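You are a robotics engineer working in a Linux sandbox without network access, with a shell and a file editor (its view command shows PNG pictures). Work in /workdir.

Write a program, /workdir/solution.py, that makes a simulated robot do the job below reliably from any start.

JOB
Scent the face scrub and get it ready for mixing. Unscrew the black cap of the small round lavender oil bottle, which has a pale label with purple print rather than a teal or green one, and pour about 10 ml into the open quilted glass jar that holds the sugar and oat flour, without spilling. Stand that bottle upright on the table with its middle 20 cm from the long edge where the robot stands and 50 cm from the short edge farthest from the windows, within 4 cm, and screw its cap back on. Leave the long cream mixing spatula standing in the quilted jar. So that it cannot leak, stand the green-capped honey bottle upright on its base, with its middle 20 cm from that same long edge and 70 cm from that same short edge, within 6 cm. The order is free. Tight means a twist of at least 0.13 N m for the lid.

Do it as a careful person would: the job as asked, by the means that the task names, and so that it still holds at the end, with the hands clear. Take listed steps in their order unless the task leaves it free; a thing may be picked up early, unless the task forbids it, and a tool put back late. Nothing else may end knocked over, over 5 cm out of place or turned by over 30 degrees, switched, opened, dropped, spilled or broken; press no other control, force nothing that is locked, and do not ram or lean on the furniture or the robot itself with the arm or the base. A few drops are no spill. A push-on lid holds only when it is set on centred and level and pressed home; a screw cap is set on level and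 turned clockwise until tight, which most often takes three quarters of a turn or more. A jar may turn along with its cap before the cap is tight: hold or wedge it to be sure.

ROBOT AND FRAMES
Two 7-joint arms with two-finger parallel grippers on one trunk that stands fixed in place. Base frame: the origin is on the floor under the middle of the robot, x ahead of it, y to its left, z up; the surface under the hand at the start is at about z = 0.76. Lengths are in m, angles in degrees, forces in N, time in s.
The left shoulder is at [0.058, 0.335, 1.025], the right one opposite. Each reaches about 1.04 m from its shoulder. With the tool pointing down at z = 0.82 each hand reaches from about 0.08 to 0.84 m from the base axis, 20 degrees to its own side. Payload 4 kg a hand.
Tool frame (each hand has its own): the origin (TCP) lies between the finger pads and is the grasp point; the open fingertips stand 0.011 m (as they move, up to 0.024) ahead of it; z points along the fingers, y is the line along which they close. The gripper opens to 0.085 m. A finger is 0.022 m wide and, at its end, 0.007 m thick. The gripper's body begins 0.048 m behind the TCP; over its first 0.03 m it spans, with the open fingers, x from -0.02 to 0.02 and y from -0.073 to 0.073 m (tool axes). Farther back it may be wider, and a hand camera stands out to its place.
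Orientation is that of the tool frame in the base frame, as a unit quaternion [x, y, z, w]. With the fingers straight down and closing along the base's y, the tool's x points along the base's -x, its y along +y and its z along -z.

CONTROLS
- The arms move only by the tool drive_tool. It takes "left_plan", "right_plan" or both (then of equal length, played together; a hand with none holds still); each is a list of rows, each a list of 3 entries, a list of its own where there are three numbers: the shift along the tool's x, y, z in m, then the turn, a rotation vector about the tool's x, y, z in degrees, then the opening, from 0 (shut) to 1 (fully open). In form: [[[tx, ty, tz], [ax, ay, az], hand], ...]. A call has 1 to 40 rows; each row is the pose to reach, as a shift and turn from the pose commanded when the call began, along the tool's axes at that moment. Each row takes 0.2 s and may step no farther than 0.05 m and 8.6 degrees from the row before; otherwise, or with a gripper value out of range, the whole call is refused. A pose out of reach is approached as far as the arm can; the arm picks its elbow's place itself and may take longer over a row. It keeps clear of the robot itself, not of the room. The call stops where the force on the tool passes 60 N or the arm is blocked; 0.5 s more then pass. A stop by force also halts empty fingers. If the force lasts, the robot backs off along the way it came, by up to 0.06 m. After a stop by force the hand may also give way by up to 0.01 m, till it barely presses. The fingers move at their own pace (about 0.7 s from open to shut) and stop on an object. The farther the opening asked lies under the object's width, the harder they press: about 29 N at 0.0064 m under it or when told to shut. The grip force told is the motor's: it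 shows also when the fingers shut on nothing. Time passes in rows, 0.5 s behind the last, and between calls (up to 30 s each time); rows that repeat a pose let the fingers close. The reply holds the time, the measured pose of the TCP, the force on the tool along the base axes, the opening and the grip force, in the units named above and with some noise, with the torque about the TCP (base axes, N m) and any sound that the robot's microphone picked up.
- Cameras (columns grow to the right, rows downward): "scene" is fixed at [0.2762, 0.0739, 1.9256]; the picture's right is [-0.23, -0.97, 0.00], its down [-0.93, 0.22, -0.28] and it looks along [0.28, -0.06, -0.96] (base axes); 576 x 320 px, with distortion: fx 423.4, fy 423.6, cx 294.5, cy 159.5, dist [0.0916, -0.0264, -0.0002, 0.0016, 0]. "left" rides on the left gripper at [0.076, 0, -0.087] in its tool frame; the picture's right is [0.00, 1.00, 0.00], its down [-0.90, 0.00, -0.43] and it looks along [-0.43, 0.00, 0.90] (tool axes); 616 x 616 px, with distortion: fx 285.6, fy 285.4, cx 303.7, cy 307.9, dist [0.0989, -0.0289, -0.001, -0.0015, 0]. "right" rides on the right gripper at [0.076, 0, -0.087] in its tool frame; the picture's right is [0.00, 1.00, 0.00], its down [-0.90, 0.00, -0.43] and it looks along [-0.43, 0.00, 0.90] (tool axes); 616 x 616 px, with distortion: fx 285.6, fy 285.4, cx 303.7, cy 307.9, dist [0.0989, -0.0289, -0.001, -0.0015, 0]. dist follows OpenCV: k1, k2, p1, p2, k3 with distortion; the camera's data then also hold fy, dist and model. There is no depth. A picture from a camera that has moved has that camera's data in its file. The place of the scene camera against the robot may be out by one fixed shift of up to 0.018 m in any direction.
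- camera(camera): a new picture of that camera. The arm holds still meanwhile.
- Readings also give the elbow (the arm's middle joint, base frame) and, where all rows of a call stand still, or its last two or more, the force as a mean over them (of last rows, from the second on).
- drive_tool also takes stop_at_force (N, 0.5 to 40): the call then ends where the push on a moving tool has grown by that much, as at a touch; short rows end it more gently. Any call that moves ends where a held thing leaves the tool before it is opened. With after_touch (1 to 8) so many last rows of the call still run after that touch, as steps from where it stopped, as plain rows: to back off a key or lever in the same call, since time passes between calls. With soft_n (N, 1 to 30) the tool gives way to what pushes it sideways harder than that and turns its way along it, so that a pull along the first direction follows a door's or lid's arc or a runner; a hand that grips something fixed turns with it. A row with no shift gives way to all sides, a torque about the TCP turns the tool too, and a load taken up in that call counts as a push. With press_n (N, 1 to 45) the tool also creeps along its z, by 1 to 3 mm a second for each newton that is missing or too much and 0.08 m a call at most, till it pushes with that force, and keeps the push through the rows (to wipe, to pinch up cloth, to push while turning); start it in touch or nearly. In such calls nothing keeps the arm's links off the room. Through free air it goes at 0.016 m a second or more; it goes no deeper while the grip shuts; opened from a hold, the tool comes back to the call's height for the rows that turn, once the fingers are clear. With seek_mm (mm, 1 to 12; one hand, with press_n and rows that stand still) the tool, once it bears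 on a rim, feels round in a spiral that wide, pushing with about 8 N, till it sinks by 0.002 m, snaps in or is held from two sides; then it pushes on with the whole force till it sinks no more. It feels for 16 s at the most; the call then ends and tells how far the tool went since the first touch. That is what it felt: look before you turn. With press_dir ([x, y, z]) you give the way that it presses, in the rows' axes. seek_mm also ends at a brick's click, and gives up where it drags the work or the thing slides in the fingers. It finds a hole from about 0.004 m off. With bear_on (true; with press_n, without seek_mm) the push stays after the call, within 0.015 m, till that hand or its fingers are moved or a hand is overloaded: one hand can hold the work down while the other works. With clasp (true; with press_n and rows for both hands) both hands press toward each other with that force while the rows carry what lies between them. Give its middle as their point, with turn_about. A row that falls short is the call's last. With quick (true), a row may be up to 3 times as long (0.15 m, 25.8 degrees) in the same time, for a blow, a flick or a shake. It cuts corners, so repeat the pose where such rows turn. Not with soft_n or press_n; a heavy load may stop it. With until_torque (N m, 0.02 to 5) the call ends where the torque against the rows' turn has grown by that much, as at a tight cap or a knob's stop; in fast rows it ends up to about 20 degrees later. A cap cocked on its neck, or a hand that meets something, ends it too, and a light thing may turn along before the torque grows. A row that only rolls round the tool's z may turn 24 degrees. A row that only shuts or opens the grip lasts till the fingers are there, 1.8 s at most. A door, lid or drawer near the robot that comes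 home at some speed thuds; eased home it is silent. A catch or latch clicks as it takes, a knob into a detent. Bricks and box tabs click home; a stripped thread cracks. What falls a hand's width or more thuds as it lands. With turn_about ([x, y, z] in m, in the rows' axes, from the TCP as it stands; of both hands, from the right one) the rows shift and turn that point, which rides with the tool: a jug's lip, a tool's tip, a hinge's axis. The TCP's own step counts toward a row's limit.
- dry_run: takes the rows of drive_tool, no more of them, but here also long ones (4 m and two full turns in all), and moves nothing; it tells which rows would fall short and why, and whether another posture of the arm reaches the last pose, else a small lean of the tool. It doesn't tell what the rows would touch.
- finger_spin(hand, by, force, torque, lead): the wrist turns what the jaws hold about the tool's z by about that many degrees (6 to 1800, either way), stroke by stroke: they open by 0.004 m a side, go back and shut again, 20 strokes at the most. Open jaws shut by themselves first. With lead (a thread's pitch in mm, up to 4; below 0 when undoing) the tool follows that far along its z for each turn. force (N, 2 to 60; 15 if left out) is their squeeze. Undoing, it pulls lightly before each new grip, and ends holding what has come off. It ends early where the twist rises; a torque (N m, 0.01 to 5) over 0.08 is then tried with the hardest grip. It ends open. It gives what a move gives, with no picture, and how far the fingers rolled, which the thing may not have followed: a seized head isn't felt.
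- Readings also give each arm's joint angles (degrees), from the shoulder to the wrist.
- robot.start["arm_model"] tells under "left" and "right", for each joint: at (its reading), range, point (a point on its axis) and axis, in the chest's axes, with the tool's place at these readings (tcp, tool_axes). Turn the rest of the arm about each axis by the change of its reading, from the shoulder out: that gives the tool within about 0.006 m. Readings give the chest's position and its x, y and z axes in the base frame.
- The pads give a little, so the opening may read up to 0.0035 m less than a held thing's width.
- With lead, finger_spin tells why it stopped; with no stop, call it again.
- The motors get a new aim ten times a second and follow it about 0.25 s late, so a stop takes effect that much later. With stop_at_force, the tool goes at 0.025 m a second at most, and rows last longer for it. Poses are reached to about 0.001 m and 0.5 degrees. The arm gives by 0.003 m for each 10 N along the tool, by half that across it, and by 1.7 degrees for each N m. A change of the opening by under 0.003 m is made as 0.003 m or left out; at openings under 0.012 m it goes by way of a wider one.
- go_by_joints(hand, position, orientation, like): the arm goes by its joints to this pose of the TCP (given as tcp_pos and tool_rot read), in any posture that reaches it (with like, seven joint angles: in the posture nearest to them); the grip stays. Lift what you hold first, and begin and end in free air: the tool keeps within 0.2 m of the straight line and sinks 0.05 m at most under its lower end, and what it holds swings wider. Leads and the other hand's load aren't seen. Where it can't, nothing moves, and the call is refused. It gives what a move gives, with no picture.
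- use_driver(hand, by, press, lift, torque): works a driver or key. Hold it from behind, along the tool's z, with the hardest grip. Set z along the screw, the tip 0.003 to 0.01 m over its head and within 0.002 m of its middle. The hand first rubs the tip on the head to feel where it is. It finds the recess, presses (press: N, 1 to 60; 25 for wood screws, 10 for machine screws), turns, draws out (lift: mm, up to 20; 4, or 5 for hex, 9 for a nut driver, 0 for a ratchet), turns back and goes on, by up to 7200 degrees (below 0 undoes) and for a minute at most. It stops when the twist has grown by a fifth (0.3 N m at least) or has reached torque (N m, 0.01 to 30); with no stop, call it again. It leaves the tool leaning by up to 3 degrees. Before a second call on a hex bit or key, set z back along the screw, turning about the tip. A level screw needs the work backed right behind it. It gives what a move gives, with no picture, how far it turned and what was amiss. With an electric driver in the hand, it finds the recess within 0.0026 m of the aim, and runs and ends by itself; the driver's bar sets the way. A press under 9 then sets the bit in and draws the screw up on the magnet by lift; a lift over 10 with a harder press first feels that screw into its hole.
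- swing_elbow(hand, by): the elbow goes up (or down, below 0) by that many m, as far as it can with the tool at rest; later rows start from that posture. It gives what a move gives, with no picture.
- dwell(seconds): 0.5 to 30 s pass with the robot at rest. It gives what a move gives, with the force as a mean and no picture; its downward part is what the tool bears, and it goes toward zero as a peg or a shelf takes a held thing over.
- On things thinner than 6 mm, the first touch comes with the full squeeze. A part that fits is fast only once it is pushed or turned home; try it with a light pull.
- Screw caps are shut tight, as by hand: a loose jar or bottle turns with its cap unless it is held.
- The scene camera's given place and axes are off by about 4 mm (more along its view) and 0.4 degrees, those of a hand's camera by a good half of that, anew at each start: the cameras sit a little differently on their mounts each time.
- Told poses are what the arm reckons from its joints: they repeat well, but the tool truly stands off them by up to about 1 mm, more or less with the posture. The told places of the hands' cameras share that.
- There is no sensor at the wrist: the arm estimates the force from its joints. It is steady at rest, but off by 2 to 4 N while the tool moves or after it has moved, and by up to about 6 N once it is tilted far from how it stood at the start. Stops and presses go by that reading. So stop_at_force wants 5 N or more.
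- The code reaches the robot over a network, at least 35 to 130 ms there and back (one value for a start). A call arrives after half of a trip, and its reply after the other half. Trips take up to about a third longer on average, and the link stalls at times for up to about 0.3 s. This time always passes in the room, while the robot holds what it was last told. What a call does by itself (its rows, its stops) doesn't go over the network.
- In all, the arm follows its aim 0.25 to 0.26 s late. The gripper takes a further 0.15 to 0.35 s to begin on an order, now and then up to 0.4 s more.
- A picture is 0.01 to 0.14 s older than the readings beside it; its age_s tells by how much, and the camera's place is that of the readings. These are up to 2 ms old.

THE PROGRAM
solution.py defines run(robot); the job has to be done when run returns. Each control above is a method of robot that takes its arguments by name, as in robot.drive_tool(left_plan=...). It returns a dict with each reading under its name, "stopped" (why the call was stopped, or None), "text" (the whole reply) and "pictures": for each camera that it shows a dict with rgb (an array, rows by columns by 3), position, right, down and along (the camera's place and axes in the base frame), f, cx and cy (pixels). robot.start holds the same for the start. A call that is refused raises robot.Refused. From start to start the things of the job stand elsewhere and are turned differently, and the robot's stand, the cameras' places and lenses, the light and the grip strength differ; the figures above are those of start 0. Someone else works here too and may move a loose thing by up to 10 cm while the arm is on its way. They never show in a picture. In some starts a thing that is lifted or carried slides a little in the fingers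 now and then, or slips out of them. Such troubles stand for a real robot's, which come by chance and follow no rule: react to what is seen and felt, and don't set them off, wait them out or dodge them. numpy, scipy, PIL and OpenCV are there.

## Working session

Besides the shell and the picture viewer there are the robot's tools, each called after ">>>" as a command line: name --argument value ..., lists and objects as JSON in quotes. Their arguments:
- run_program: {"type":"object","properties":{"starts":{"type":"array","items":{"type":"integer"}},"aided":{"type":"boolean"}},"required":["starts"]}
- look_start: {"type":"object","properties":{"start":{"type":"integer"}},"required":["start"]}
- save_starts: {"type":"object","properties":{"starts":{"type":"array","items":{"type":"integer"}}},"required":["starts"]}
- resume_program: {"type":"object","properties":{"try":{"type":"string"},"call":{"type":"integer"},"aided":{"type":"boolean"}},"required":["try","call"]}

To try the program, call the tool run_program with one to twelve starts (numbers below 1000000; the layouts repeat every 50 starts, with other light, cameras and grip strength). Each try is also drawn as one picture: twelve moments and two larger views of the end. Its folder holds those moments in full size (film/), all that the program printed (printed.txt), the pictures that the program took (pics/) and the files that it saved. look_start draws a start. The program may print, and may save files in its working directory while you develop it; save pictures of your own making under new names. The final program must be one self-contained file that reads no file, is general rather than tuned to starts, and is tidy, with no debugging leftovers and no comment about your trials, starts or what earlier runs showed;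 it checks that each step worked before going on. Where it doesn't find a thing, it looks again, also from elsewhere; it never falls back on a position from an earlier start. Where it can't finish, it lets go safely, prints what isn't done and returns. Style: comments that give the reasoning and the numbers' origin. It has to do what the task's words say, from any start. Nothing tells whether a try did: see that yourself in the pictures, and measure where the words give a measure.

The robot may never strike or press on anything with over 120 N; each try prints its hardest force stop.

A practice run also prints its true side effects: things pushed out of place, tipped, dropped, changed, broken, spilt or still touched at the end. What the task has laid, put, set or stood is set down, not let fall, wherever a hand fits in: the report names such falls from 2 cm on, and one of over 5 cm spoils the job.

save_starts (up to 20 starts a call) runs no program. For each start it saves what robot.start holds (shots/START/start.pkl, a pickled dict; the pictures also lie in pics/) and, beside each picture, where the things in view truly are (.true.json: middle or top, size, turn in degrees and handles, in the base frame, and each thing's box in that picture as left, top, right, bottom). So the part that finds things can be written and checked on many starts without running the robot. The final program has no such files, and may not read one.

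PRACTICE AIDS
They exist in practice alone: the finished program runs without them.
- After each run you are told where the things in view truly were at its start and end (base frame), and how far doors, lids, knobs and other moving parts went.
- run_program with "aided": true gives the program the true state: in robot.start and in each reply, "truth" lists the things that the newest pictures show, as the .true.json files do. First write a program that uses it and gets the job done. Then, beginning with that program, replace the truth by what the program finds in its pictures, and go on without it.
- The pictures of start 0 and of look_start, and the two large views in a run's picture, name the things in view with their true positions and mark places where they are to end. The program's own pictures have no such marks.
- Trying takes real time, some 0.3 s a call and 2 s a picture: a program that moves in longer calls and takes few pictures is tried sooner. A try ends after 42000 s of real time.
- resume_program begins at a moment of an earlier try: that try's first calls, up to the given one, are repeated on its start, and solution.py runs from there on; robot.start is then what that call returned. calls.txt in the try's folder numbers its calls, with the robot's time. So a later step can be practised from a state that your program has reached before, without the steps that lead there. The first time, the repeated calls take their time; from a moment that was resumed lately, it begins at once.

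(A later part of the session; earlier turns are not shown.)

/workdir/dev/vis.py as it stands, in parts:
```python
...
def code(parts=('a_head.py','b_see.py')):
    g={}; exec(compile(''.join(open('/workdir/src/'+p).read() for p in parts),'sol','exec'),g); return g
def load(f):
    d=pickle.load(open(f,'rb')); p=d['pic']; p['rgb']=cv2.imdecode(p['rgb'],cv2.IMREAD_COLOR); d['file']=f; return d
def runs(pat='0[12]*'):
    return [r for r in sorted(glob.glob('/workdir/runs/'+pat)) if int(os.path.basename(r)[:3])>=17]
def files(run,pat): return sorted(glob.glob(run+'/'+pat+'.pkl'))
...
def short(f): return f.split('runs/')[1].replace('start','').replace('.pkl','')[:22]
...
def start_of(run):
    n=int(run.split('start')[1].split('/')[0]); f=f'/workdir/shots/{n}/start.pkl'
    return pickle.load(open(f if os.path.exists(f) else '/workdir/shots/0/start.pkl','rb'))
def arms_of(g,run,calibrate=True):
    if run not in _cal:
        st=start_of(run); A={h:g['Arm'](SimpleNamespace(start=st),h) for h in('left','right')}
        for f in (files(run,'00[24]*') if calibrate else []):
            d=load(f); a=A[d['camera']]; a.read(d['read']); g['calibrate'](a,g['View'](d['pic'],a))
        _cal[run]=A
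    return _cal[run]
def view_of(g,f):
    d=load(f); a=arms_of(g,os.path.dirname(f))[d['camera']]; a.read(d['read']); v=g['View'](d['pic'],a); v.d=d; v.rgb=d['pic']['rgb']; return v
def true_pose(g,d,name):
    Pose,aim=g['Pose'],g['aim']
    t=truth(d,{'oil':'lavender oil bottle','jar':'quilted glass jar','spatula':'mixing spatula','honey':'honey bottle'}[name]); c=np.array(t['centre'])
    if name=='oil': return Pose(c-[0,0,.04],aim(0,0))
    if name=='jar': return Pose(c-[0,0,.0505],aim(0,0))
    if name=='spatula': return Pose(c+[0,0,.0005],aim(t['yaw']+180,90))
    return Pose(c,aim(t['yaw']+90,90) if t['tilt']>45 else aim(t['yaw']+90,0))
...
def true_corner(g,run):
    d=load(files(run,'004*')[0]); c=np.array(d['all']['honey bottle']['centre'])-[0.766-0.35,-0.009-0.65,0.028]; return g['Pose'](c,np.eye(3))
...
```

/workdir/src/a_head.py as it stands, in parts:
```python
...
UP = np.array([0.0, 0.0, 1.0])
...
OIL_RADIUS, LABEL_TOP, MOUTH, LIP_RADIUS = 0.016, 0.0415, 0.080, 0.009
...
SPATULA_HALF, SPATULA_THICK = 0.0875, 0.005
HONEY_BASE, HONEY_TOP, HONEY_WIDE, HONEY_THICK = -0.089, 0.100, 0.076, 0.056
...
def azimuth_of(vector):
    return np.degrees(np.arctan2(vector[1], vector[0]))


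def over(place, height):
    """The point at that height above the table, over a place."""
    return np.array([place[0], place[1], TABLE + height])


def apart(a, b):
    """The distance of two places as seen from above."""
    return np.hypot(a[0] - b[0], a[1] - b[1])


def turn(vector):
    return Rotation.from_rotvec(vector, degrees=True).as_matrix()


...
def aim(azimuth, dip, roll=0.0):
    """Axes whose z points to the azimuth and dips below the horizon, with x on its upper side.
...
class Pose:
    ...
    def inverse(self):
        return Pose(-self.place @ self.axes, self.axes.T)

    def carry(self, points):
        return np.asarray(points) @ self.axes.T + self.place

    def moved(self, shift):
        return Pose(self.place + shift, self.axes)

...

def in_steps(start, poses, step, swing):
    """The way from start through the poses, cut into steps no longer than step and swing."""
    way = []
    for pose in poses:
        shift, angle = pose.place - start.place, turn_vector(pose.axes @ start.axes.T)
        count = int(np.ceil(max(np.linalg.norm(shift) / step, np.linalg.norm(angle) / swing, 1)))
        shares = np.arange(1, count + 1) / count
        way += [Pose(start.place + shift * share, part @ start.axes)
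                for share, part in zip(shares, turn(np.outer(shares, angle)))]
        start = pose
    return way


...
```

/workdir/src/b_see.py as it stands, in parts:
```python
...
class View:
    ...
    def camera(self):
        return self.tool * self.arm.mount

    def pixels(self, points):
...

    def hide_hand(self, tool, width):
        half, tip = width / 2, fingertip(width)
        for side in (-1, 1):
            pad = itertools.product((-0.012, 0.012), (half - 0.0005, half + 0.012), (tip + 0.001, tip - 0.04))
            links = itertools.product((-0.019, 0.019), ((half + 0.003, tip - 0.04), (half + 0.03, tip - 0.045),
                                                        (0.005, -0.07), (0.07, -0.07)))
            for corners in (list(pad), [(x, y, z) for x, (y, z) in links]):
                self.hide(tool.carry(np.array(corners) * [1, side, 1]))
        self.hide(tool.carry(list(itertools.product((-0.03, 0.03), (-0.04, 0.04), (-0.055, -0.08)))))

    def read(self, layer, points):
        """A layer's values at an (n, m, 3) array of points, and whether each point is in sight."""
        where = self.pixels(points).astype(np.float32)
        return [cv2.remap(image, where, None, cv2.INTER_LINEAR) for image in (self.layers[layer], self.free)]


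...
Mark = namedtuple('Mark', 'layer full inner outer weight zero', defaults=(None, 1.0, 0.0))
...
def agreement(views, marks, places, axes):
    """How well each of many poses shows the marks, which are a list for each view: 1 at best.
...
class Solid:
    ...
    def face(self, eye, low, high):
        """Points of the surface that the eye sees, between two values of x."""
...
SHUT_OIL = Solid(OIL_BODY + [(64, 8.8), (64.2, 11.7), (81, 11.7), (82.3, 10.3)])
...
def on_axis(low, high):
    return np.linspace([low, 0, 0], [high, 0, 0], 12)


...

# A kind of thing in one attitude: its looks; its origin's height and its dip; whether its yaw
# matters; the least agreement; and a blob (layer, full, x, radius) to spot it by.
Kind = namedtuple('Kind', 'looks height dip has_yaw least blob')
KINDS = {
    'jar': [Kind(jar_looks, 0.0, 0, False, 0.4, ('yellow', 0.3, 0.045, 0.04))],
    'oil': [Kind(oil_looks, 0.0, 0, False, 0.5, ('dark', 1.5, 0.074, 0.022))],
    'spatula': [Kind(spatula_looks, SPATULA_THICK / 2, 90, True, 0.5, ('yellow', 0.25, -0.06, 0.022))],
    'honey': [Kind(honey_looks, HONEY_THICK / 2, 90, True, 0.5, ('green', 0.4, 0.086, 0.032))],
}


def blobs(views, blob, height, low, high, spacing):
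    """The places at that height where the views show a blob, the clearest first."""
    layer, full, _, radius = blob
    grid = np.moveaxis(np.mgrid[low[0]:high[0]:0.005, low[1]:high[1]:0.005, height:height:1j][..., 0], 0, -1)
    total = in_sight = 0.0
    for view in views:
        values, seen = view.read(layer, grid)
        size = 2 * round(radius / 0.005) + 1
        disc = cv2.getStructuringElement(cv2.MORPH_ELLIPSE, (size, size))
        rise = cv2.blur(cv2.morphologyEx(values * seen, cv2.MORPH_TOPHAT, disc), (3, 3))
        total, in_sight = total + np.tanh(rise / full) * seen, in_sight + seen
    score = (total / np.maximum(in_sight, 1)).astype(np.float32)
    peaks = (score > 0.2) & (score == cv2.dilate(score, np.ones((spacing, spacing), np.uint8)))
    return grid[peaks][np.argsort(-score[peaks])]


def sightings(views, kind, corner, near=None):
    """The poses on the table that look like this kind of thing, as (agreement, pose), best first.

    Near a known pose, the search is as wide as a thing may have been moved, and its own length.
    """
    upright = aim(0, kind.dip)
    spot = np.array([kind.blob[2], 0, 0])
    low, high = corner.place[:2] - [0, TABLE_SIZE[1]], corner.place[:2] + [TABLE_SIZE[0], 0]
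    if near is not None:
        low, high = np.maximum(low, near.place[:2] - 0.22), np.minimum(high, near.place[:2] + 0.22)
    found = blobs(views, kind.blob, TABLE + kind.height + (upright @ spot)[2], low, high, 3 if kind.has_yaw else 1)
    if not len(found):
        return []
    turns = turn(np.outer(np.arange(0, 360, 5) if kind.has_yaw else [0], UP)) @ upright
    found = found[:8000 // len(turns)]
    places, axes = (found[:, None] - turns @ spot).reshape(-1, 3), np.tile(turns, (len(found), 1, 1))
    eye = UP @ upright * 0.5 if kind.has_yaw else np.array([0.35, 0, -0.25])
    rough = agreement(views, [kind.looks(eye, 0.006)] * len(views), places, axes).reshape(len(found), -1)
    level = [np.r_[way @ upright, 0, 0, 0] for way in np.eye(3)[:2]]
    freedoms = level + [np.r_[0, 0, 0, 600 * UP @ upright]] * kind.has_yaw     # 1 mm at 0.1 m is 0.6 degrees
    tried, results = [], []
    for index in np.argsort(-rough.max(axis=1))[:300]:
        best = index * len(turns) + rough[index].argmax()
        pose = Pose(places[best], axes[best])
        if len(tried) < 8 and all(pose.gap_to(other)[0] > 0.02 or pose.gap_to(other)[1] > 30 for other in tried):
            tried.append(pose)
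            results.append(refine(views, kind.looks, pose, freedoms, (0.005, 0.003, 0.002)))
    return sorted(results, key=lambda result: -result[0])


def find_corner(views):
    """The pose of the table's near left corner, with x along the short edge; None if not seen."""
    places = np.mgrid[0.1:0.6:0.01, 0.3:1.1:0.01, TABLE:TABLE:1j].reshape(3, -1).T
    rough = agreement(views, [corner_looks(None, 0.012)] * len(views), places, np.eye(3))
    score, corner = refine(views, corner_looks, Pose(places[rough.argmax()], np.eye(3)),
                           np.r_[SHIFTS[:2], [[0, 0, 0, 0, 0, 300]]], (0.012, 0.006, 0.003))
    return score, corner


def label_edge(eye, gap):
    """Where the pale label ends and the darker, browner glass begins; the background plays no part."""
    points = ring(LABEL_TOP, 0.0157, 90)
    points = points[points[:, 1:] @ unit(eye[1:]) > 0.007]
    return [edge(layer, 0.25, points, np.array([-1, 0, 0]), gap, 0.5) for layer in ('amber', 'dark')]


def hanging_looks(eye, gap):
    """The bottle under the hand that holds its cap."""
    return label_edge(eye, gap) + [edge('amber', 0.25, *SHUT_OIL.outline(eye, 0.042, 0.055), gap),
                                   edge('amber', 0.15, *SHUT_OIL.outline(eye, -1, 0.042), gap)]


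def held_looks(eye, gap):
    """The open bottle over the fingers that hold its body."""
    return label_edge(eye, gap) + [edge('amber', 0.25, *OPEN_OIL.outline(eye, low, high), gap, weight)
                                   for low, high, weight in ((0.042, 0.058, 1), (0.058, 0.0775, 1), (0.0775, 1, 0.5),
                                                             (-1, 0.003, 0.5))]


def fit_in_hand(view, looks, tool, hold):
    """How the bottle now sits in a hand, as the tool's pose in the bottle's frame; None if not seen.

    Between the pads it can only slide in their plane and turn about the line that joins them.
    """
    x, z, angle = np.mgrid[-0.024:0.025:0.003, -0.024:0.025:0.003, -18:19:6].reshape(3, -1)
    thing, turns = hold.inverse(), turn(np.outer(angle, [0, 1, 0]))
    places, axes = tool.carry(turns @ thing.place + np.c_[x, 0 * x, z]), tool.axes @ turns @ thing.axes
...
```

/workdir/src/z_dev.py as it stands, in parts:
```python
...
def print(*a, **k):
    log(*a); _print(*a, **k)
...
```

```bash
cd /workdir; cp -r src src_old1; python - <<'E'
s=open('src/b_see.py').read()
s=s.replace('''    def hide_hand(self''','''    def hide_balls(self, balls):
        depths = self.camera.inverse().carry(balls[:, :3])[:, 2]
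        for (column, row), radius, depth in zip(self.pixels(balls[:, :3]), balls[:, 3], depths):
            if depth > 0.03:
                cv2.circle(self.free, (int(column), int(row)), int(self.focal[0] * (radius + 0.003) / depth), 0, -1)

    def hide_hand(self''')
i=s.index('# A kind of thing'); j=s.index('def blobs')
s=s[:i]+'''# A kind of thing in one attitude: its looks; its origin's height and its dip; whether its yaw
# matters; the least agreement that counts; and a blob (layer, full, x, radius) to spot it by.
Kind = namedtuple('Kind', 'looks height dip has_yaw least blob')
BLACK_CAP, GREEN_CAP = ('dark', 1.5, 0.074, 0.022), ('green', 0.4, 0.086, 0.032)
KINDS = {
    'jar': [Kind(jar_looks, 0.0, 0, False, 0.46, ('yellow', 0.3, 0.045, 0.04))],
    'oil': [Kind(oil_looks, 0.0, 0, False, 0.38, BLACK_CAP), Kind(oil_looks, OIL_RADIUS, 90, True, 0.5, BLACK_CAP)],
    'spatula': [Kind(spatula_looks, SPATULA_THICK / 2, 90, True, 0.5, ('yellow', 0.25, -0.06, 0.022))],
    'honey': [Kind(honey_looks, HONEY_THICK / 2, 90, True, 0.58, GREEN_CAP),
              Kind(honey_looks, -HONEY_BASE, 0, True, 0.5, GREEN_CAP)],
}


'''+s[j:]
s=s.replace("""(0.005, 0.003, 0.002)))
    return sorted(results, key=lambda result: -result[0])
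""","""(0.005, 0.003, 0.002)))
    results.sort(key=lambda result: -result[0])
    return [(score, pose) for index, (score, pose) in enumerate(results)
            if all(apart(pose.place, better.place) > 0.025 for _, better in results[:index])]


def label_colours(views, bottle):
    \"\"\"Whether a small bottle's label shows teal or green, and whether it shows purple print.\"\"\"
    red, green = [], []
    for view in views:
        points = bottle.carry(SHUT_OIL.face(bottle.inverse().carry(view.camera.place), 0.006, 0.038))[None]
        if points.size > 90:
            for layer, values in (('red', red), ('green', green)):
                shown, seen = view.read(layer, points)
                values += list(shown[seen > 0.9])
    if len(red) < 30:
        return False, False
    # The pale label reads 0.04 or more in red, teal and green under -0.1; the purple print
    # reads under -0.04 in green, all else over -0.01.
    coloured = np.percentile(red, 15) < -0.04
    return coloured, not coloured and np.percentile(green, 5) < -0.025


def pick_lavender(views, bottles, near):
    \"\"\"The bottle that is where the lavender was; else the one with purple print, or the only one left.\"\"\"
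    colours = [label_colours(views, bottle) for bottle in bottles]
    pale = [bottle for bottle, (coloured, _) in zip(bottles, colours) if not coloured]
    same = [bottle for bottle in pale if near is not None and apart(bottle.place, near.place) < 0.015]
    purple = [bottle for bottle, (_, is_purple) in zip(bottles, colours) if is_purple]
    fallen = [bottle for bottle in pale if not stands(bottle) and near is not None]
    return same or purple or fallen or (pale if len(pale) == 1 and len(bottles) == 3 else [])


def find(name, views, corner, near=None):
    \"\"\"The pose of the thing of that name, or None if the views do not show it.\"\"\"
    found = [(score - kind.least, pose) for kind in KINDS[name]
             for score, pose in sightings(views, kind, corner, near) if score > kind.least]
    poses = [pose for _, pose in sorted(found, key=lambda result: -result[0])]
    if name == 'oil':
        poses = pick_lavender(views, poses, near)
    return poses[0] if poses else None


def is_there(name, view, pose):
    \"\"\"A lenient check, for a thing of which the hand hides much.\"\"\"
    marks = KINDS[name][0].looks(pose.inverse().carry(view.camera.place), 0.005)
    return agreement([view], [marks], pose.place[None], pose.axes)[0]


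def shows_spatula_in(view, jar):
    \"\"\"Whether the cream handle sticks out of the jar, upright or leaning on the rim.\"\"\"
    facing = aim(azimuth_of(jar.place - view.camera.place), 0)
    leans = np.mgrid[0:1, -26:27:2.0, -26:27:2.0].reshape(3, -1).T
    axes, handle = facing @ turn(leans), on_axis(0.085, 0.13)
    marks = [Mark('yellow', 0.1, handle, handle + [0, side, 0]) for side in (-0.014, 0.014)]
    return agreement([view], [marks], np.tile(over(jar.place, 0.04), (len(axes), 1)), axes).max()
""")
s+='''

# The inside of the oil bottle as (x, radius); the wall is 0.003 m thick.
OIL_INSIDE = np.array([(4, 11.5), (6, 12.8), (44, 12.8), (48, 11.8), (52, 9.7), (58, 6.4), (80, 6.4)]) / 1000


def oil_level(views, held):
    """The height of the oil on the bottle's axis, or None; held is the bottle's pose in the hand.

    The camera looks down on the surface, whose far edge parts pink glass from olive oil.
    """
    levels, angles, score = np.arange(0.02, 0.057, 0.00025), np.radians(np.linspace(-70, 70, 35)), 0.0
    for view, pose in zip(views, held):
        bottle = view.tool * pose
        up, x = UP @ bottle.axes, np.tile(levels[:, None], len(angles))
        for _ in range(10):
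            radius = np.interp(x, *OIL_INSIDE.T)
            x = (x + levels[:, None] - radius * (up[1] * np.sin(angles) + up[2] * np.cos(angles)) / up[0]) / 2
        points = bottle.carry(np.stack([x, radius * np.sin(angles), radius * np.cos(angles)], axis=-1))
        above, below = (view.read('red', points + UP * gap)[0] for gap in (0.0012, -0.0012))
        score = score + np.clip((above - below) / 0.12, -1, 1).mean(axis=1) / len(views)
    return levels[score.argmax()] if score.max() > 0.3 else None


def oil_below(level, tilt=0.0):
    """The ml under a surface that meets the axis at that level when the bottle is tilted so far."""
    x = np.arange(OIL_INSIDE[0, 0], MOUTH, 0.0002)
    radius = np.interp(x, *OIL_INSIDE.T)
    depth = np.clip((level - x) / np.tan(np.radians(max(tilt, 0.1))) / radius, -1, 1)
    return (radius ** 2 * (np.arccos(-depth) + depth * np.sqrt(1 - depth ** 2))).sum() * 0.0002 * 1e6


def tilt_to_keep(volume):
    """The tilt at which the oil stops running when that many ml are left."""
    tilts = np.arange(99.5, 30, -1.0)
    tilts = tilts[tilts < 90]
    kept = [oil_below(MOUTH - OIL_INSIDE[-1, 1] * np.tan(np.radians(tilt)), tilt) for tilt in tilts]
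    return np.interp(volume, kept, tilts)
'''
open('src/b_see.py','w').write(s)
s=open('src/a_head.py').read()
s=s.replace('''def in_steps(''','''def stands(pose):
    return pose.axes[2, 0] > 0.9


def in_steps(''')
open('src/a_head.py','w').write(s)
E
cat > t.py <<'E'
from dev.vis import *
g=code(); Pose=g['Pose']
print([(l,round(g['oil_below'](l/1000),1)) for l in (30,34.7,44,49.2,53)]); print([(v,round(g['tilt_to_keep'](v),1)) for v in (24,22.5,20,17,15,12.5,10)])
for r in runs('01[89]*')+runs('020_start[04]'):
    C=true_corner(g,r)
    for f in files(r,'*take*'):
        v=view_of(g,f); st=v.d['stack']; name='spatula' if 'do_spatula' in st else 'honey' if 'shift_honey' in st else 'oil'
        T=true_pose(g,v.d,name); print(short(f),name,[round(float(g['is_there'](name,v,T.moved(d))),2) for d in ([0,0,0],[.003,.003,0],[.015,0,0],[0,.015,0],[.04,0,0],[0,.04,0])])
    for f in files(r,'*do_spatula*')+files(r,'*pour*')[1:2]+files(r,'002*'):
        v=view_of(g,f); print(short(f),'in jar',g['shows_spatula_in'](v,true_pose(g,v.d,'jar')).round(2))
    for f in files(r,'*shift_honey*')+files(r,'*close_oil_l*')[-1:]:
        v=view_of(g,f); name='honey' if 'honey' in f else 'oil'; T=true_pose(g,v.d,name)
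        print(short(f),'stands' if g['stands'](T) else 'lies',[[(round(float(s),2),((P.place-T.place)*1000).round().tolist()) for s,P in g['sightings']([v],K,C,T)[:2]] for K in g['KINDS'][name]])
    A=arms_of(g,r)
    for f in files(r,'00[1-4]*'):
        d=load(f); a=g['Arm'](SimpleNamespace(start=start_of(r)),d['camera']); a.read(d['read']); print('%.2f'%g['calibrate'](a,g['View'](d['pic'],a)),((a.mount.place-a.told_mount.place)*1000).round(1),end=' ')
    print()
E
python t.py | sed 's/np.float64//g'
```

```text
[(30, (13.3)), (34.7, (15.7)), (44, (20.5)), (49.2, (22.9)), (53, (24.2))]
[(24, (70.5)), (22.5, (73.2)), (20, (76.3)), (17, (79.1)), (15, (80.9)), (12.5, (83.0)), (10, (85.1))]
018_1/006_take_l oil [0.62, 0.4, 0.4, -0.02, -0.04, 0.13]
018_1/036_take_l honey [0.36, 0.31, 0.29, 0.24, 0.04, 0.05]
018_1/042_take_r spatula [0.91, 0.89, -0.03, 0.71, 0.04, 0.45]
018_1/050_take_r honey [0.43, 0.36, 0.22, 0.37, 0.06, 0.15]
018_1/048_do_spatula_r in jar 0.91
018_1/019_pour_r in jar 0.73
018_1/002_outlook_r in jar 0.14
018_1/040_shift_honey_ lies [[(0.74, [0.0, -2.0, 0.0]), (0.5, [-1.0, -30.0, 0.0])], [(0.09, [-0.0, -37.0, 61.0])]]
018_1/057_shift_honey_ stands [[(0.39, [-28.0, 73.0, -61.0]), (0.3, [84.0, 141.0, -61.0])], [(0.54, [4.0, 7.0, 0.0]), (0.33, [188.0, 160.0, 0.0])]]
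018_1/034_close_oil_l stands [[(0.54, [1.0, -4.0, 0.0]), (0.47, [152.0, 43.0, 0.0])], [(0.51, [138.0, 50.0, 16.0]), (0.48, [-211.0, -220.0, 16.0])]]
0.14 [0. 0. 0.] 0.33 [ 1.  -1.2  1.8] 0.07 [0. 0. 0.] 0.30 [ 4.6 -0.  -4.8] 
018_3/006_take_l oil [0.76, 0.68, 0.53, -0.01, 0.06, 0.2]
018_3/036_take_r spatula [0.91, 0.9, -0.04, 0.73, 0.03, -0.04]
018_3/044_take_r honey [0.4, 0.38, 0.27, 0.25, 0.01, 0.02]
018_3/050_take_r honey [0.38, 0.32, 0.19, 0.36, 0.02, 0.15]
018_3/042_do_spatula_r in jar 0.91
018_3/019_pour_r in jar 0.77
018_3/002_outlook_r in jar 0.09
018_3/048_shift_honey_ lies [[(0.8, [1.0, -1.0, 0.0]), (0.49, [2.0, 27.0, 0.0])], [(0.07, [2.0, 24.0, 61.0]), (0.07, [-4.0, 57.0, 61.0])]]
018_3/057_shift_honey_ stands [[(0.45, [2.0, 76.0, -61.0]), (0.3, [78.0, 136.0, -61.0])], [(0.64, [-0.0, -3.0, 0.0]), (0.36, [186.0, 157.0, 0.0])]]
018_3/034_close_oil_l stands [[(0.6, [153.0, 50.0, 0.0]), (0.58, [1.0, -2.0, 0.0])], [(0.57, [-202.0, -212.0, 16.0]), (0.49, [137.0, 22.0, 16.0])]]
0.21 [-1.9  0.3  1.2] 0.32 [-2.8  0.8  2. ] 0.08 [0. 0. 0.] 0.32 [-2.   2.4 -3.2] 
019_4/002_outlook_r in jar 0.05
0.22 [ 0.5  0.6 -1. ] 0.32 [-0.6  1.  -0.2] 0.15 [0. 0. 0.] 0.35 [ 3.5  0.8 -0.3] 
019_5/008_take_l oil [0.49, 0.63, 0.42, 0.13, -0.05, 0.17]
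019_5/038_take_r spatula [0.0, 0.0, 0.06, 0.0, 0.06, 0.05]
019_5/021_pour_r in jar 0.73
019_5/002_outlook_r in jar 0.1
019_5/036_close_oil_l stands [[(0.6, [3.0, 0.0, 0.0]), (0.55, [154.0, 51.0, 0.0])], [(0.49, [-206.0, -217.0, 16.0]), (0.41, [44.0, -7.0, 16.0])]]
0.12 [0. 0. 0.] 0.32 [3.2 0.  2.8] 0.16 [0. 0. 0.] 0.35 [1.  1.  1.8] 
019_6/002_outlook_r in jar 0.23
0.25 [ 2.1  1.8 -6.7] 0.29 [ 1.2  2.2 -6. ] 0.15 [0. 0. 0.] 0.33 [2.8 1.  1.6] 
019_7/002_outlook_r in jar 0.14
0.20 [ 4.5  0.6 -1. ] 0.28 [ 3.4  1.  -0.2] 0.15 [0. 0. 0.] 0.30 [ 1.2 -0.6  3. ] 
019_8/008_take_l oil [0.53, 0.67, 0.28, 0.15, -0.04, 0.19]
019_8/038_take_r spatula [0.82, 0.56, -0.02, -0.02, -0.01, 0.05]
019_8/046_take_l honey [0.4, 0.39, 0.23, 0.25, 0.02, 0.01]
019_8/052_take_r honey [0.43, 0.41, 0.21, 0.38, 0.01, 0.18]
019_8/044_do_spatula_r in jar 0.91
019_8/021_pour_r in jar 0.67
019_8/002_outlook_r in jar 0.09
019_8/050_shift_honey_ lies [[(0.75, [1.0, 0.0, 0.0]), (0.49, [0.0, -28.0, 0.0])], [(0.07, [4.0, -21.0, 61.0]), (0.07, [7.0, -58.0, 61.0])]]
019_8/059_shift_honey_ stands [[(0.48, [1.0, 77.0, -61.0]), (0.33, [78.0, 156.0, -61.0])], [(0.69, [-2.0, 0.0, 0.0]), (0.26, [199.0, 148.0, 0.0])]]
019_8/036_close_oil_l stands [[(0.56, [2.0, -0.0, 0.0]), (0.56, [154.0, 52.0, 0.0])], [(0.56, [-205.0, -220.0, 16.0]), (0.43, [44.0, -5.0, 16.0])]]
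0.06 [0. 0. 0.] 0.28 [ 2.1 -1.4 -2.1] 0.15 [0. 0. 0.] 0.29 [-2.  -0.8  1.2] 
019_9/002_outlook_r in jar 0.91
0.18 [0. 0. 0.] 0.29 [ 2.2  0.6 -3. ] 0.15 [0. 0. 0.] 0.31 [ 2.2 -0.4  3.6] 
020_0/009_take_l oil [0.48, 0.57, 0.37, -0.03, -0.02, 0.13]
020_0/024_pour_r in jar 0.66
020_0/002_outlook_r in jar 0.91
0.12 [0. 0. 0.] 0.32 [1.  0.2 3. ] 0.15 [0. 0. 0.] 0.31 [0.4 1.8 5.4] 
020_4/009_take_l oil [0.75, 0.8, 0.53, 0.13, 0.06, 0.15]
020_4/024_pour_r in jar 0.6
020_4/002_outlook_r in jar 0.05
0.22 [ 0.5  0.6 -1. ] 0.32 [-0.6  1.  -0.2] 0.15 [0. 0. 0.] 0.35 [ 3.5  0.8 -0.3] 
```

```bash
cd /workdir; ls; wc -l src/*; cat src/a_head.py
```

```text
crop.py
dev
pics
pk.py
runs
sheet.py
shots
show.py
solution.py
src
src_old1
start0
t.py
t1.py
v
  347 src/a_head.py
  449 src/b_see.py
   24 src/b_stub.py
    2 src/build.sh
  118 src/c_move.py
  517 src/d_job.py
   28 src/y_collect.py
   54 src/z_dev.py
 1539 total
"""Scent the face scrub, stand the spatula in it and stand the honey bottle up.

One hand holds the lavender bottle in the air while the other unscrews its cap and keeps
it. The oil is dosed by its level: the bottle is tipped to the angle at which it retains
10 ml less than it holds. Then come the spatula and the honey. Each thing is found with the
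hands' cameras, looked at again just before it is touched, and checked after it is let go.

Lengths are in m, angles in degrees, places in the base frame. The sizes of the things and
of the hand were measured with the cameras and the fingers.
"""
import itertools
from collections import namedtuple
from types import SimpleNamespace

import cv2
import numpy as np
from scipy.spatial.distance import cdist
from scipy.spatial.transform import Rotation

UP = np.array([0.0, 0.0, 1.0])
TABLE, TABLE_SIZE = 0.76, (0.76, 1.36)      # the height of its top; its depth and its length
CRUISE = 0.885              # 2 cm over the tallest of the bottles, jars and tubs within reach

# From the task: distances from the near long edge and from the short edge away from the
# windows, which is the one on the robot's left.
OIL_GOAL = (0.20, 0.50)
HONEY_GOAL = (0.20, 0.70)
DOSE = 10.0                 # ml

# Each long thing has a frame of its own whose x points up when the thing stands.
# The oil bottle's origin is the middle of its base.
OIL_RADIUS, LABEL_TOP, MOUTH, LIP_RADIUS = 0.016, 0.0415, 0.080, 0.009
CAP_RADIUS, CAP_FOOT, CAP_TOP = 0.012, 0.065, 0.083
JAR_RADIUS, JAR_HEIGHT = 0.033, 0.101
# The spatula's and the honey bottle's origins are their middles.
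SPATULA_HALF, SPATULA_THICK = 0.0875, 0.005
HONEY_BASE, HONEY_TOP, HONEY_WIDE, HONEY_THICK = -0.089, 0.100, 0.076, 0.056


class Trouble(Exception):
    """A step did not work; the message tells what was seen or felt."""


# ---------------------------------------------------------------------------- geometry

def unit(vector):
    return np.asarray(vector, float) / np.linalg.norm(vector)


def heading(azimuth):
    return np.array([np.cos(np.radians(azimuth)), np.sin(np.radians(azimuth)), 0.0])


def azimuth_of(vector):
    return np.degrees(np.arctan2(vector[1], vector[0]))


def over(place, height):
    """The point at that height above the table, over a place."""
    return np.array([place[0], place[1], TABLE + height])


def apart(a, b):
    """The distance of two places as seen from above."""
    return np.hypot(a[0] - b[0], a[1] - b[1])


def turn(vector):
    return Rotation.from_rotvec(vector, degrees=True).as_matrix()


def turn_vector(matrix):
    return Rotation.from_matrix(matrix).as_rotvec(degrees=True)


def aim(azimuth, dip, roll=0.0):
    """Axes whose z points to the azimuth and dips below the horizon, with x on its upper side.

    For a hand, x is the camera's side. A long thing stands at dip 0 and lies at dip 90.
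    """
    cos, sin = np.cos(np.radians(dip)), np.sin(np.radians(dip))
    z = heading(azimuth) * cos - UP * sin
    x = heading(azimuth) * sin + UP * cos
    return np.c_[x, np.cross(z, x), z] @ turn([0, 0, roll])


def pitch(angle):
    """The turn about the line between the pads that makes a hand dip more by that angle."""
    return turn([0, -angle, 0])


class Pose:
    def __init__(self, place, axes):
        self.place, self.axes = np.asarray(place, float), axes

    def __mul__(self, other):
        return Pose(self.carry(other.place), self.axes @ other.axes)

    def inverse(self):
        return Pose(-self.place @ self.axes, self.axes.T)

    def carry(self, points):
        return np.asarray(points) @ self.axes.T + self.place

    def moved(self, shift):
        return Pose(self.place + shift, self.axes)

    def raised(self, height):
        return self.moved(UP * height)

    def backed(self, distance):
        return self.moved(-self.axes[:, 2] * distance)

    def gap_to(self, other):
        return (np.linalg.norm(other.place - self.place),
                np.linalg.norm(turn_vector(other.axes @ self.axes.T)))


def stands(pose):
    return pose.axes[2, 0] > 0.9


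def in_steps(start, poses, step, swing):
    """The way from start through the poses, cut into steps no longer than step and swing."""
    way = []
    for pose in poses:
        shift, angle = pose.place - start.place, turn_vector(pose.axes @ start.axes.T)
        count = int(np.ceil(max(np.linalg.norm(shift) / step, np.linalg.norm(angle) / swing, 1)))
        shares = np.arange(1, count + 1) / count
        way += [Pose(start.place + shift * share, part @ start.axes)
                for share, part in zip(shares, turn(np.outer(shares, angle)))]
        start = pose
    return way


def by_quarters(start, end):
    """The way to end in quarter turns at most, which fixes the direction of a half turn."""
    return in_steps(start, [end], np.inf, 90)


def rod(start, end, radius):
    """Balls (x, y, z, radius) that fill a rod."""
    count = 2 + int(np.linalg.norm(np.subtract(end, start)) / max(radius * 0.7, 0.008))
    return np.c_[np.linspace(start, end, count), np.full(count, radius)]


def carried(pose, balls):
    return np.c_[pose.carry(balls[:, :3]), balls[:, 3]]


def room_to_posts(balls, posts):
    """The least gap between balls and upright posts (x, y, radius, height of the top)."""
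    if not len(posts):
        return np.inf
    posts = np.asarray(posts)
    beside = np.linalg.norm(balls[:, None, :2] - posts[:, :2], axis=2) - posts[:, 2]
    above = balls[:, None, 2] - posts[:, 3]
    gap = np.where((beside > 0) & (above > 0), np.hypot(beside, above), np.maximum(beside, above))
    return (gap - balls[:, 3:]).min()


def lowest(balls):
    return (balls[:, 2] - balls[:, 3]).min()


# -------------------------------------------------------------------------------- arms

FULL_OPENING = 0.085


def fingertip(width):
    """How far the fingertips stand ahead of the TCP; they swing on links 0.057 m long."""
    return 0.024 - 0.057 + np.sqrt(0.057 ** 2 - (width / 2 - 0.005) ** 2)


def hand_balls(width):
    """The hand up to the wrist, in the tool frame, with the fingers that far apart."""
    half, tip = width / 2, fingertip(width)
    parts = [rod([0, 0, -0.068], [0, 0, -0.09], 0.024), rod([0, 0, -0.125], [0, 0, -0.2], 0.042),
             rod([0, 0, -0.22], [0, 0, -0.31], 0.048),
             rod([0.081, 0, -0.098], [0.04, 0, -0.115], 0.022),                  # camera
             rod([0.062, -0.03, -0.155], [0.062, 0.03, -0.155], 0.02),           # box behind it
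             rod([-0.038, 0, -0.094], [-0.038, 0, -0.11], 0.02)]                 # box underneath
    for x, y in itertools.product((-1, 1), repeat=2):
        knuckle = [x * 0.007, y * (half + 0.022), tip - 0.048]
        parts += [rod([x * 0.011, y * half, tip], [x * 0.011, y * (half + 0.007), tip], 0.0),
                  rod([x * 0.008, y * (half + 0.005), tip - 0.006],
                      [x * 0.008, y * (half + 0.011), tip - 0.035], 0.003),
                  rod(knuckle, [x * 0.007, y * (0.058 + half * 0.15), -0.078], 0.008)]
    return np.concatenate(parts)


def camera_pose(picture):
    return Pose(picture['position'], np.c_[picture['right'], picture['down'], picture['along']])


class Arm:
    """One arm: its last readings, a model of its joints, and the calls that move it."""

    def __init__(self, robot, name):
        self.robot, self.name = robot, name
        self.side = 1 if name == 'left' else -1
        model, chest = robot.start['arm_model'][name], np.array(robot.start['chest position'])
        self.rest, self.limits = np.array(model['at']), np.array(model['range'])
        self.pivots = np.array(model['point']) + chest
        self.shafts = np.array([unit(axis) for axis in model['axis']])
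        self.rest_pose = Pose(np.array(model['tcp']) + chest,
                              turn(turn_vector(np.array(model['tool_axes']).T)))
        self.shoulder = self.pivots[1]
        self.load = None        # balls in the tool frame that stand for what the hand holds
        self.read(robot.start)
        self.told_mount = self.mount = self.pose.inverse() * camera_pose(robot.start['pictures'][name])
        self.opening = min(1.0, self.width / FULL_OPENING)

    def read(self, reply):
        self.pose = Pose(reply[self.name + '_tcp_pos'],
                         Rotation.from_quat(reply[self.name + '_tool_rot']).as_matrix())
        self.joints = np.array(reply[self.name + '_joint angles'], float)
        self.width = reply[self.name + '_gripper_width']
        return reply

    def bearing(self, place):
        """The azimuth of a place as seen from the shoulder."""
        return azimuth_of(np.asarray(place)[:2] - self.shoulder[:2])

    def shape(self):
        hand = hand_balls(self.width)
        return hand if self.load is None else np.r_[hand, self.load]

    def whole(self, joints, shape):
        """Balls in the base frame for the arm in a posture, with a hand of that shape."""
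        pose, pivots, _ = self.linkage(joints)
        return np.r_[carried(pose, shape), rod(pivots[5], pivots[3], 0.05),
                     rod(pivots[3], pivots[1], 0.055)]

    def linkage(self, joints):
        """The tool's pose and each joint's place and axis in a posture."""
        turns = turn(self.shafts * (joints - self.rest)[:, None])
        axes, shift, pivots, shafts = np.eye(3), np.zeros(3), [], []
        for pivot, shaft, joint_turn in zip(self.pivots, self.shafts, turns):
            pivots.append(axes @ pivot + shift)
            shafts.append(axes @ shaft)
            axes = axes @ joint_turn
            shift = pivots[-1] - axes @ pivot
        return Pose(shift, axes) * self.rest_pose, np.array(pivots), np.array(shafts)

    def toward(self, joints, goal, elbow_lift=0.0):
        """One step of least joint motion to the goal, as the robot's own controller takes it."""
        pose, pivots, shafts = self.linkage(joints)
        lever = 0.3             # the hand's length weighs turns against shifts
        error = np.r_[goal.place - pose.place,
                      lever * np.radians(turn_vector(goal.axes @ pose.axes.T))]
        jacobian = np.r_[np.cross(shafts, pose.place - pivots).T, lever * shafts.T]
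        inverse = np.linalg.solve(jacobian @ jacobian.T + 1e-4 * np.eye(6), jacobian).T
        lift = np.r_[np.cross(shafts[:3], pivots[3] - pivots[:3])[:, 2] * elbow_lift, np.zeros(4)]
        change = np.degrees(lift + inverse @ (error - jacobian @ lift))
        return joints + change / max(1.0, np.abs(change).max() / 20), np.linalg.norm(error)

    def is_easy(self, joints):
        """No joint is near its limit and the elbow is not quite straight."""
        return (joints[3] > 10 and (joints > self.limits[:, 0] + 4).all()
                and (joints < self.limits[:, 1] - 4).all())

    def may_reach(self, poses):
        """A quick test: the wrist, 0.31 m behind the TCP, lies within the elbow's range."""
        return all(0.26 < np.linalg.norm(pose.backed(0.3095).place - self.shoulder) < 0.731
                   for pose in poses)

    def postures_for(self, pose):
        """Joint angles for the pose: elbow up first, then swung to either side."""
        bends = (30.0, -40.0) if pose.axes[2, 2] < -0.6 else (-40.0, 30.0)
        for swing, bend in itertools.product((0, 40, -40), bends):
            joints = np.array([0, 20, 0, 100, 0, bend, 0.0])
            for count in range(50):
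                joints, error = self.toward(joints, pose, 0.5 if count < 40 else 0.0)
                joints[2] += swing * (count == 40)
            joints = (joints + 180) % 360 - 180
            if error < 0.001 and self.is_easy(joints):
                yield joints

    def follow(self, joints, poses):
        """The postures the arm would pass through on that way, or None if it would stick."""
        postures = []
        for pose in in_steps(self.linkage(joints)[0], poses, 0.025, 5):
            for _ in range(4):
                joints, error = self.toward(joints, pose)
                if error < 0.008:
                    break
            if error >= 0.008 or not self.is_easy(joints):
                return None
            postures.append(joints)
        return postures

    def drive(self, rows, **options):
        return self.read(self.robot.drive_tool(**{self.name + '_plan': rows}, **options))

    def move(self, *poses, step=0.04, swing=8.0, opening=None, touch=None):
        """Go through the poses, one step each 0.2 s. With touch, tell whether it was felt."""
        if opening is not None:
            self.opening = opening
        options = {'stop_at_force': touch} if touch else {}
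        way = in_steps(self.pose, poses, step, swing)
        while way:
            part, way = way[:40], way[40:]
            rows = [self.pose.inverse() * pose for pose in part]
            stopped = self.drive([[row.place.tolist(), turn_vector(row.axes).tolist(), self.opening]
                                  for row in rows], **options)['stopped']
            if stopped and touch:
                return True
            distance, angle = self.pose.gap_to(part[-1])
            if stopped or distance > 0.015 or angle > 5:
                raise Trouble(f'the {self.name} hand ended {distance:.3f} m and {angle:.0f} '
                              f'degrees off its aim ({stopped or "no stop was told"})')
            way = in_steps(self.pose, way[:1], 0.049, 8.5) + way[1:]
        return False

    def settle(self, pose):
        """Take out what a long move has left of an error."""
        distance, angle = self.pose.gap_to(pose)
        if distance > 0.001 or angle > 0.7:
            self.move(pose)

    def roll_to(self, axes):
        """Roll about the tool's z to these axes, the way round that unwinds the wrist."""
        sense = np.sign(self.linkage(self.joints)[2][6] @ self.pose.axes[:, 2])
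        angle = min(turn_vector(self.pose.axes.T @ axes)[2] + np.array([-360, 0, 360]),
                    key=lambda angle: abs(self.joints[6] + sense * angle))
        self.move(*[self.pose * Pose([0, 0, 0], turn([0, 0, angle * share])) for share in (0.3, 0.6, 1)])

    def grip(self, opening):
        self.opening = opening
        self.drive([[[0, 0, 0], [0, 0, 0], opening]])
        if opening > 0:
            self.load = None

    def holds(self, least, most):
        return self.opening == 0 and least < self.width < most

    def go_by_joints(self, pose, joints):
        try:
            reply = self.robot.go_by_joints(
                hand=self.name, position=pose.place.tolist(), like=joints.tolist(),
                orientation=Rotation.from_matrix(pose.axes).as_quat().tolist())
        except self.robot.Refused as refusal:
            raise Trouble(f'the {self.name} arm would not change its posture: {refusal}')
        if self.read(reply)['stopped']:
            raise Trouble(reply['stopped'])
```

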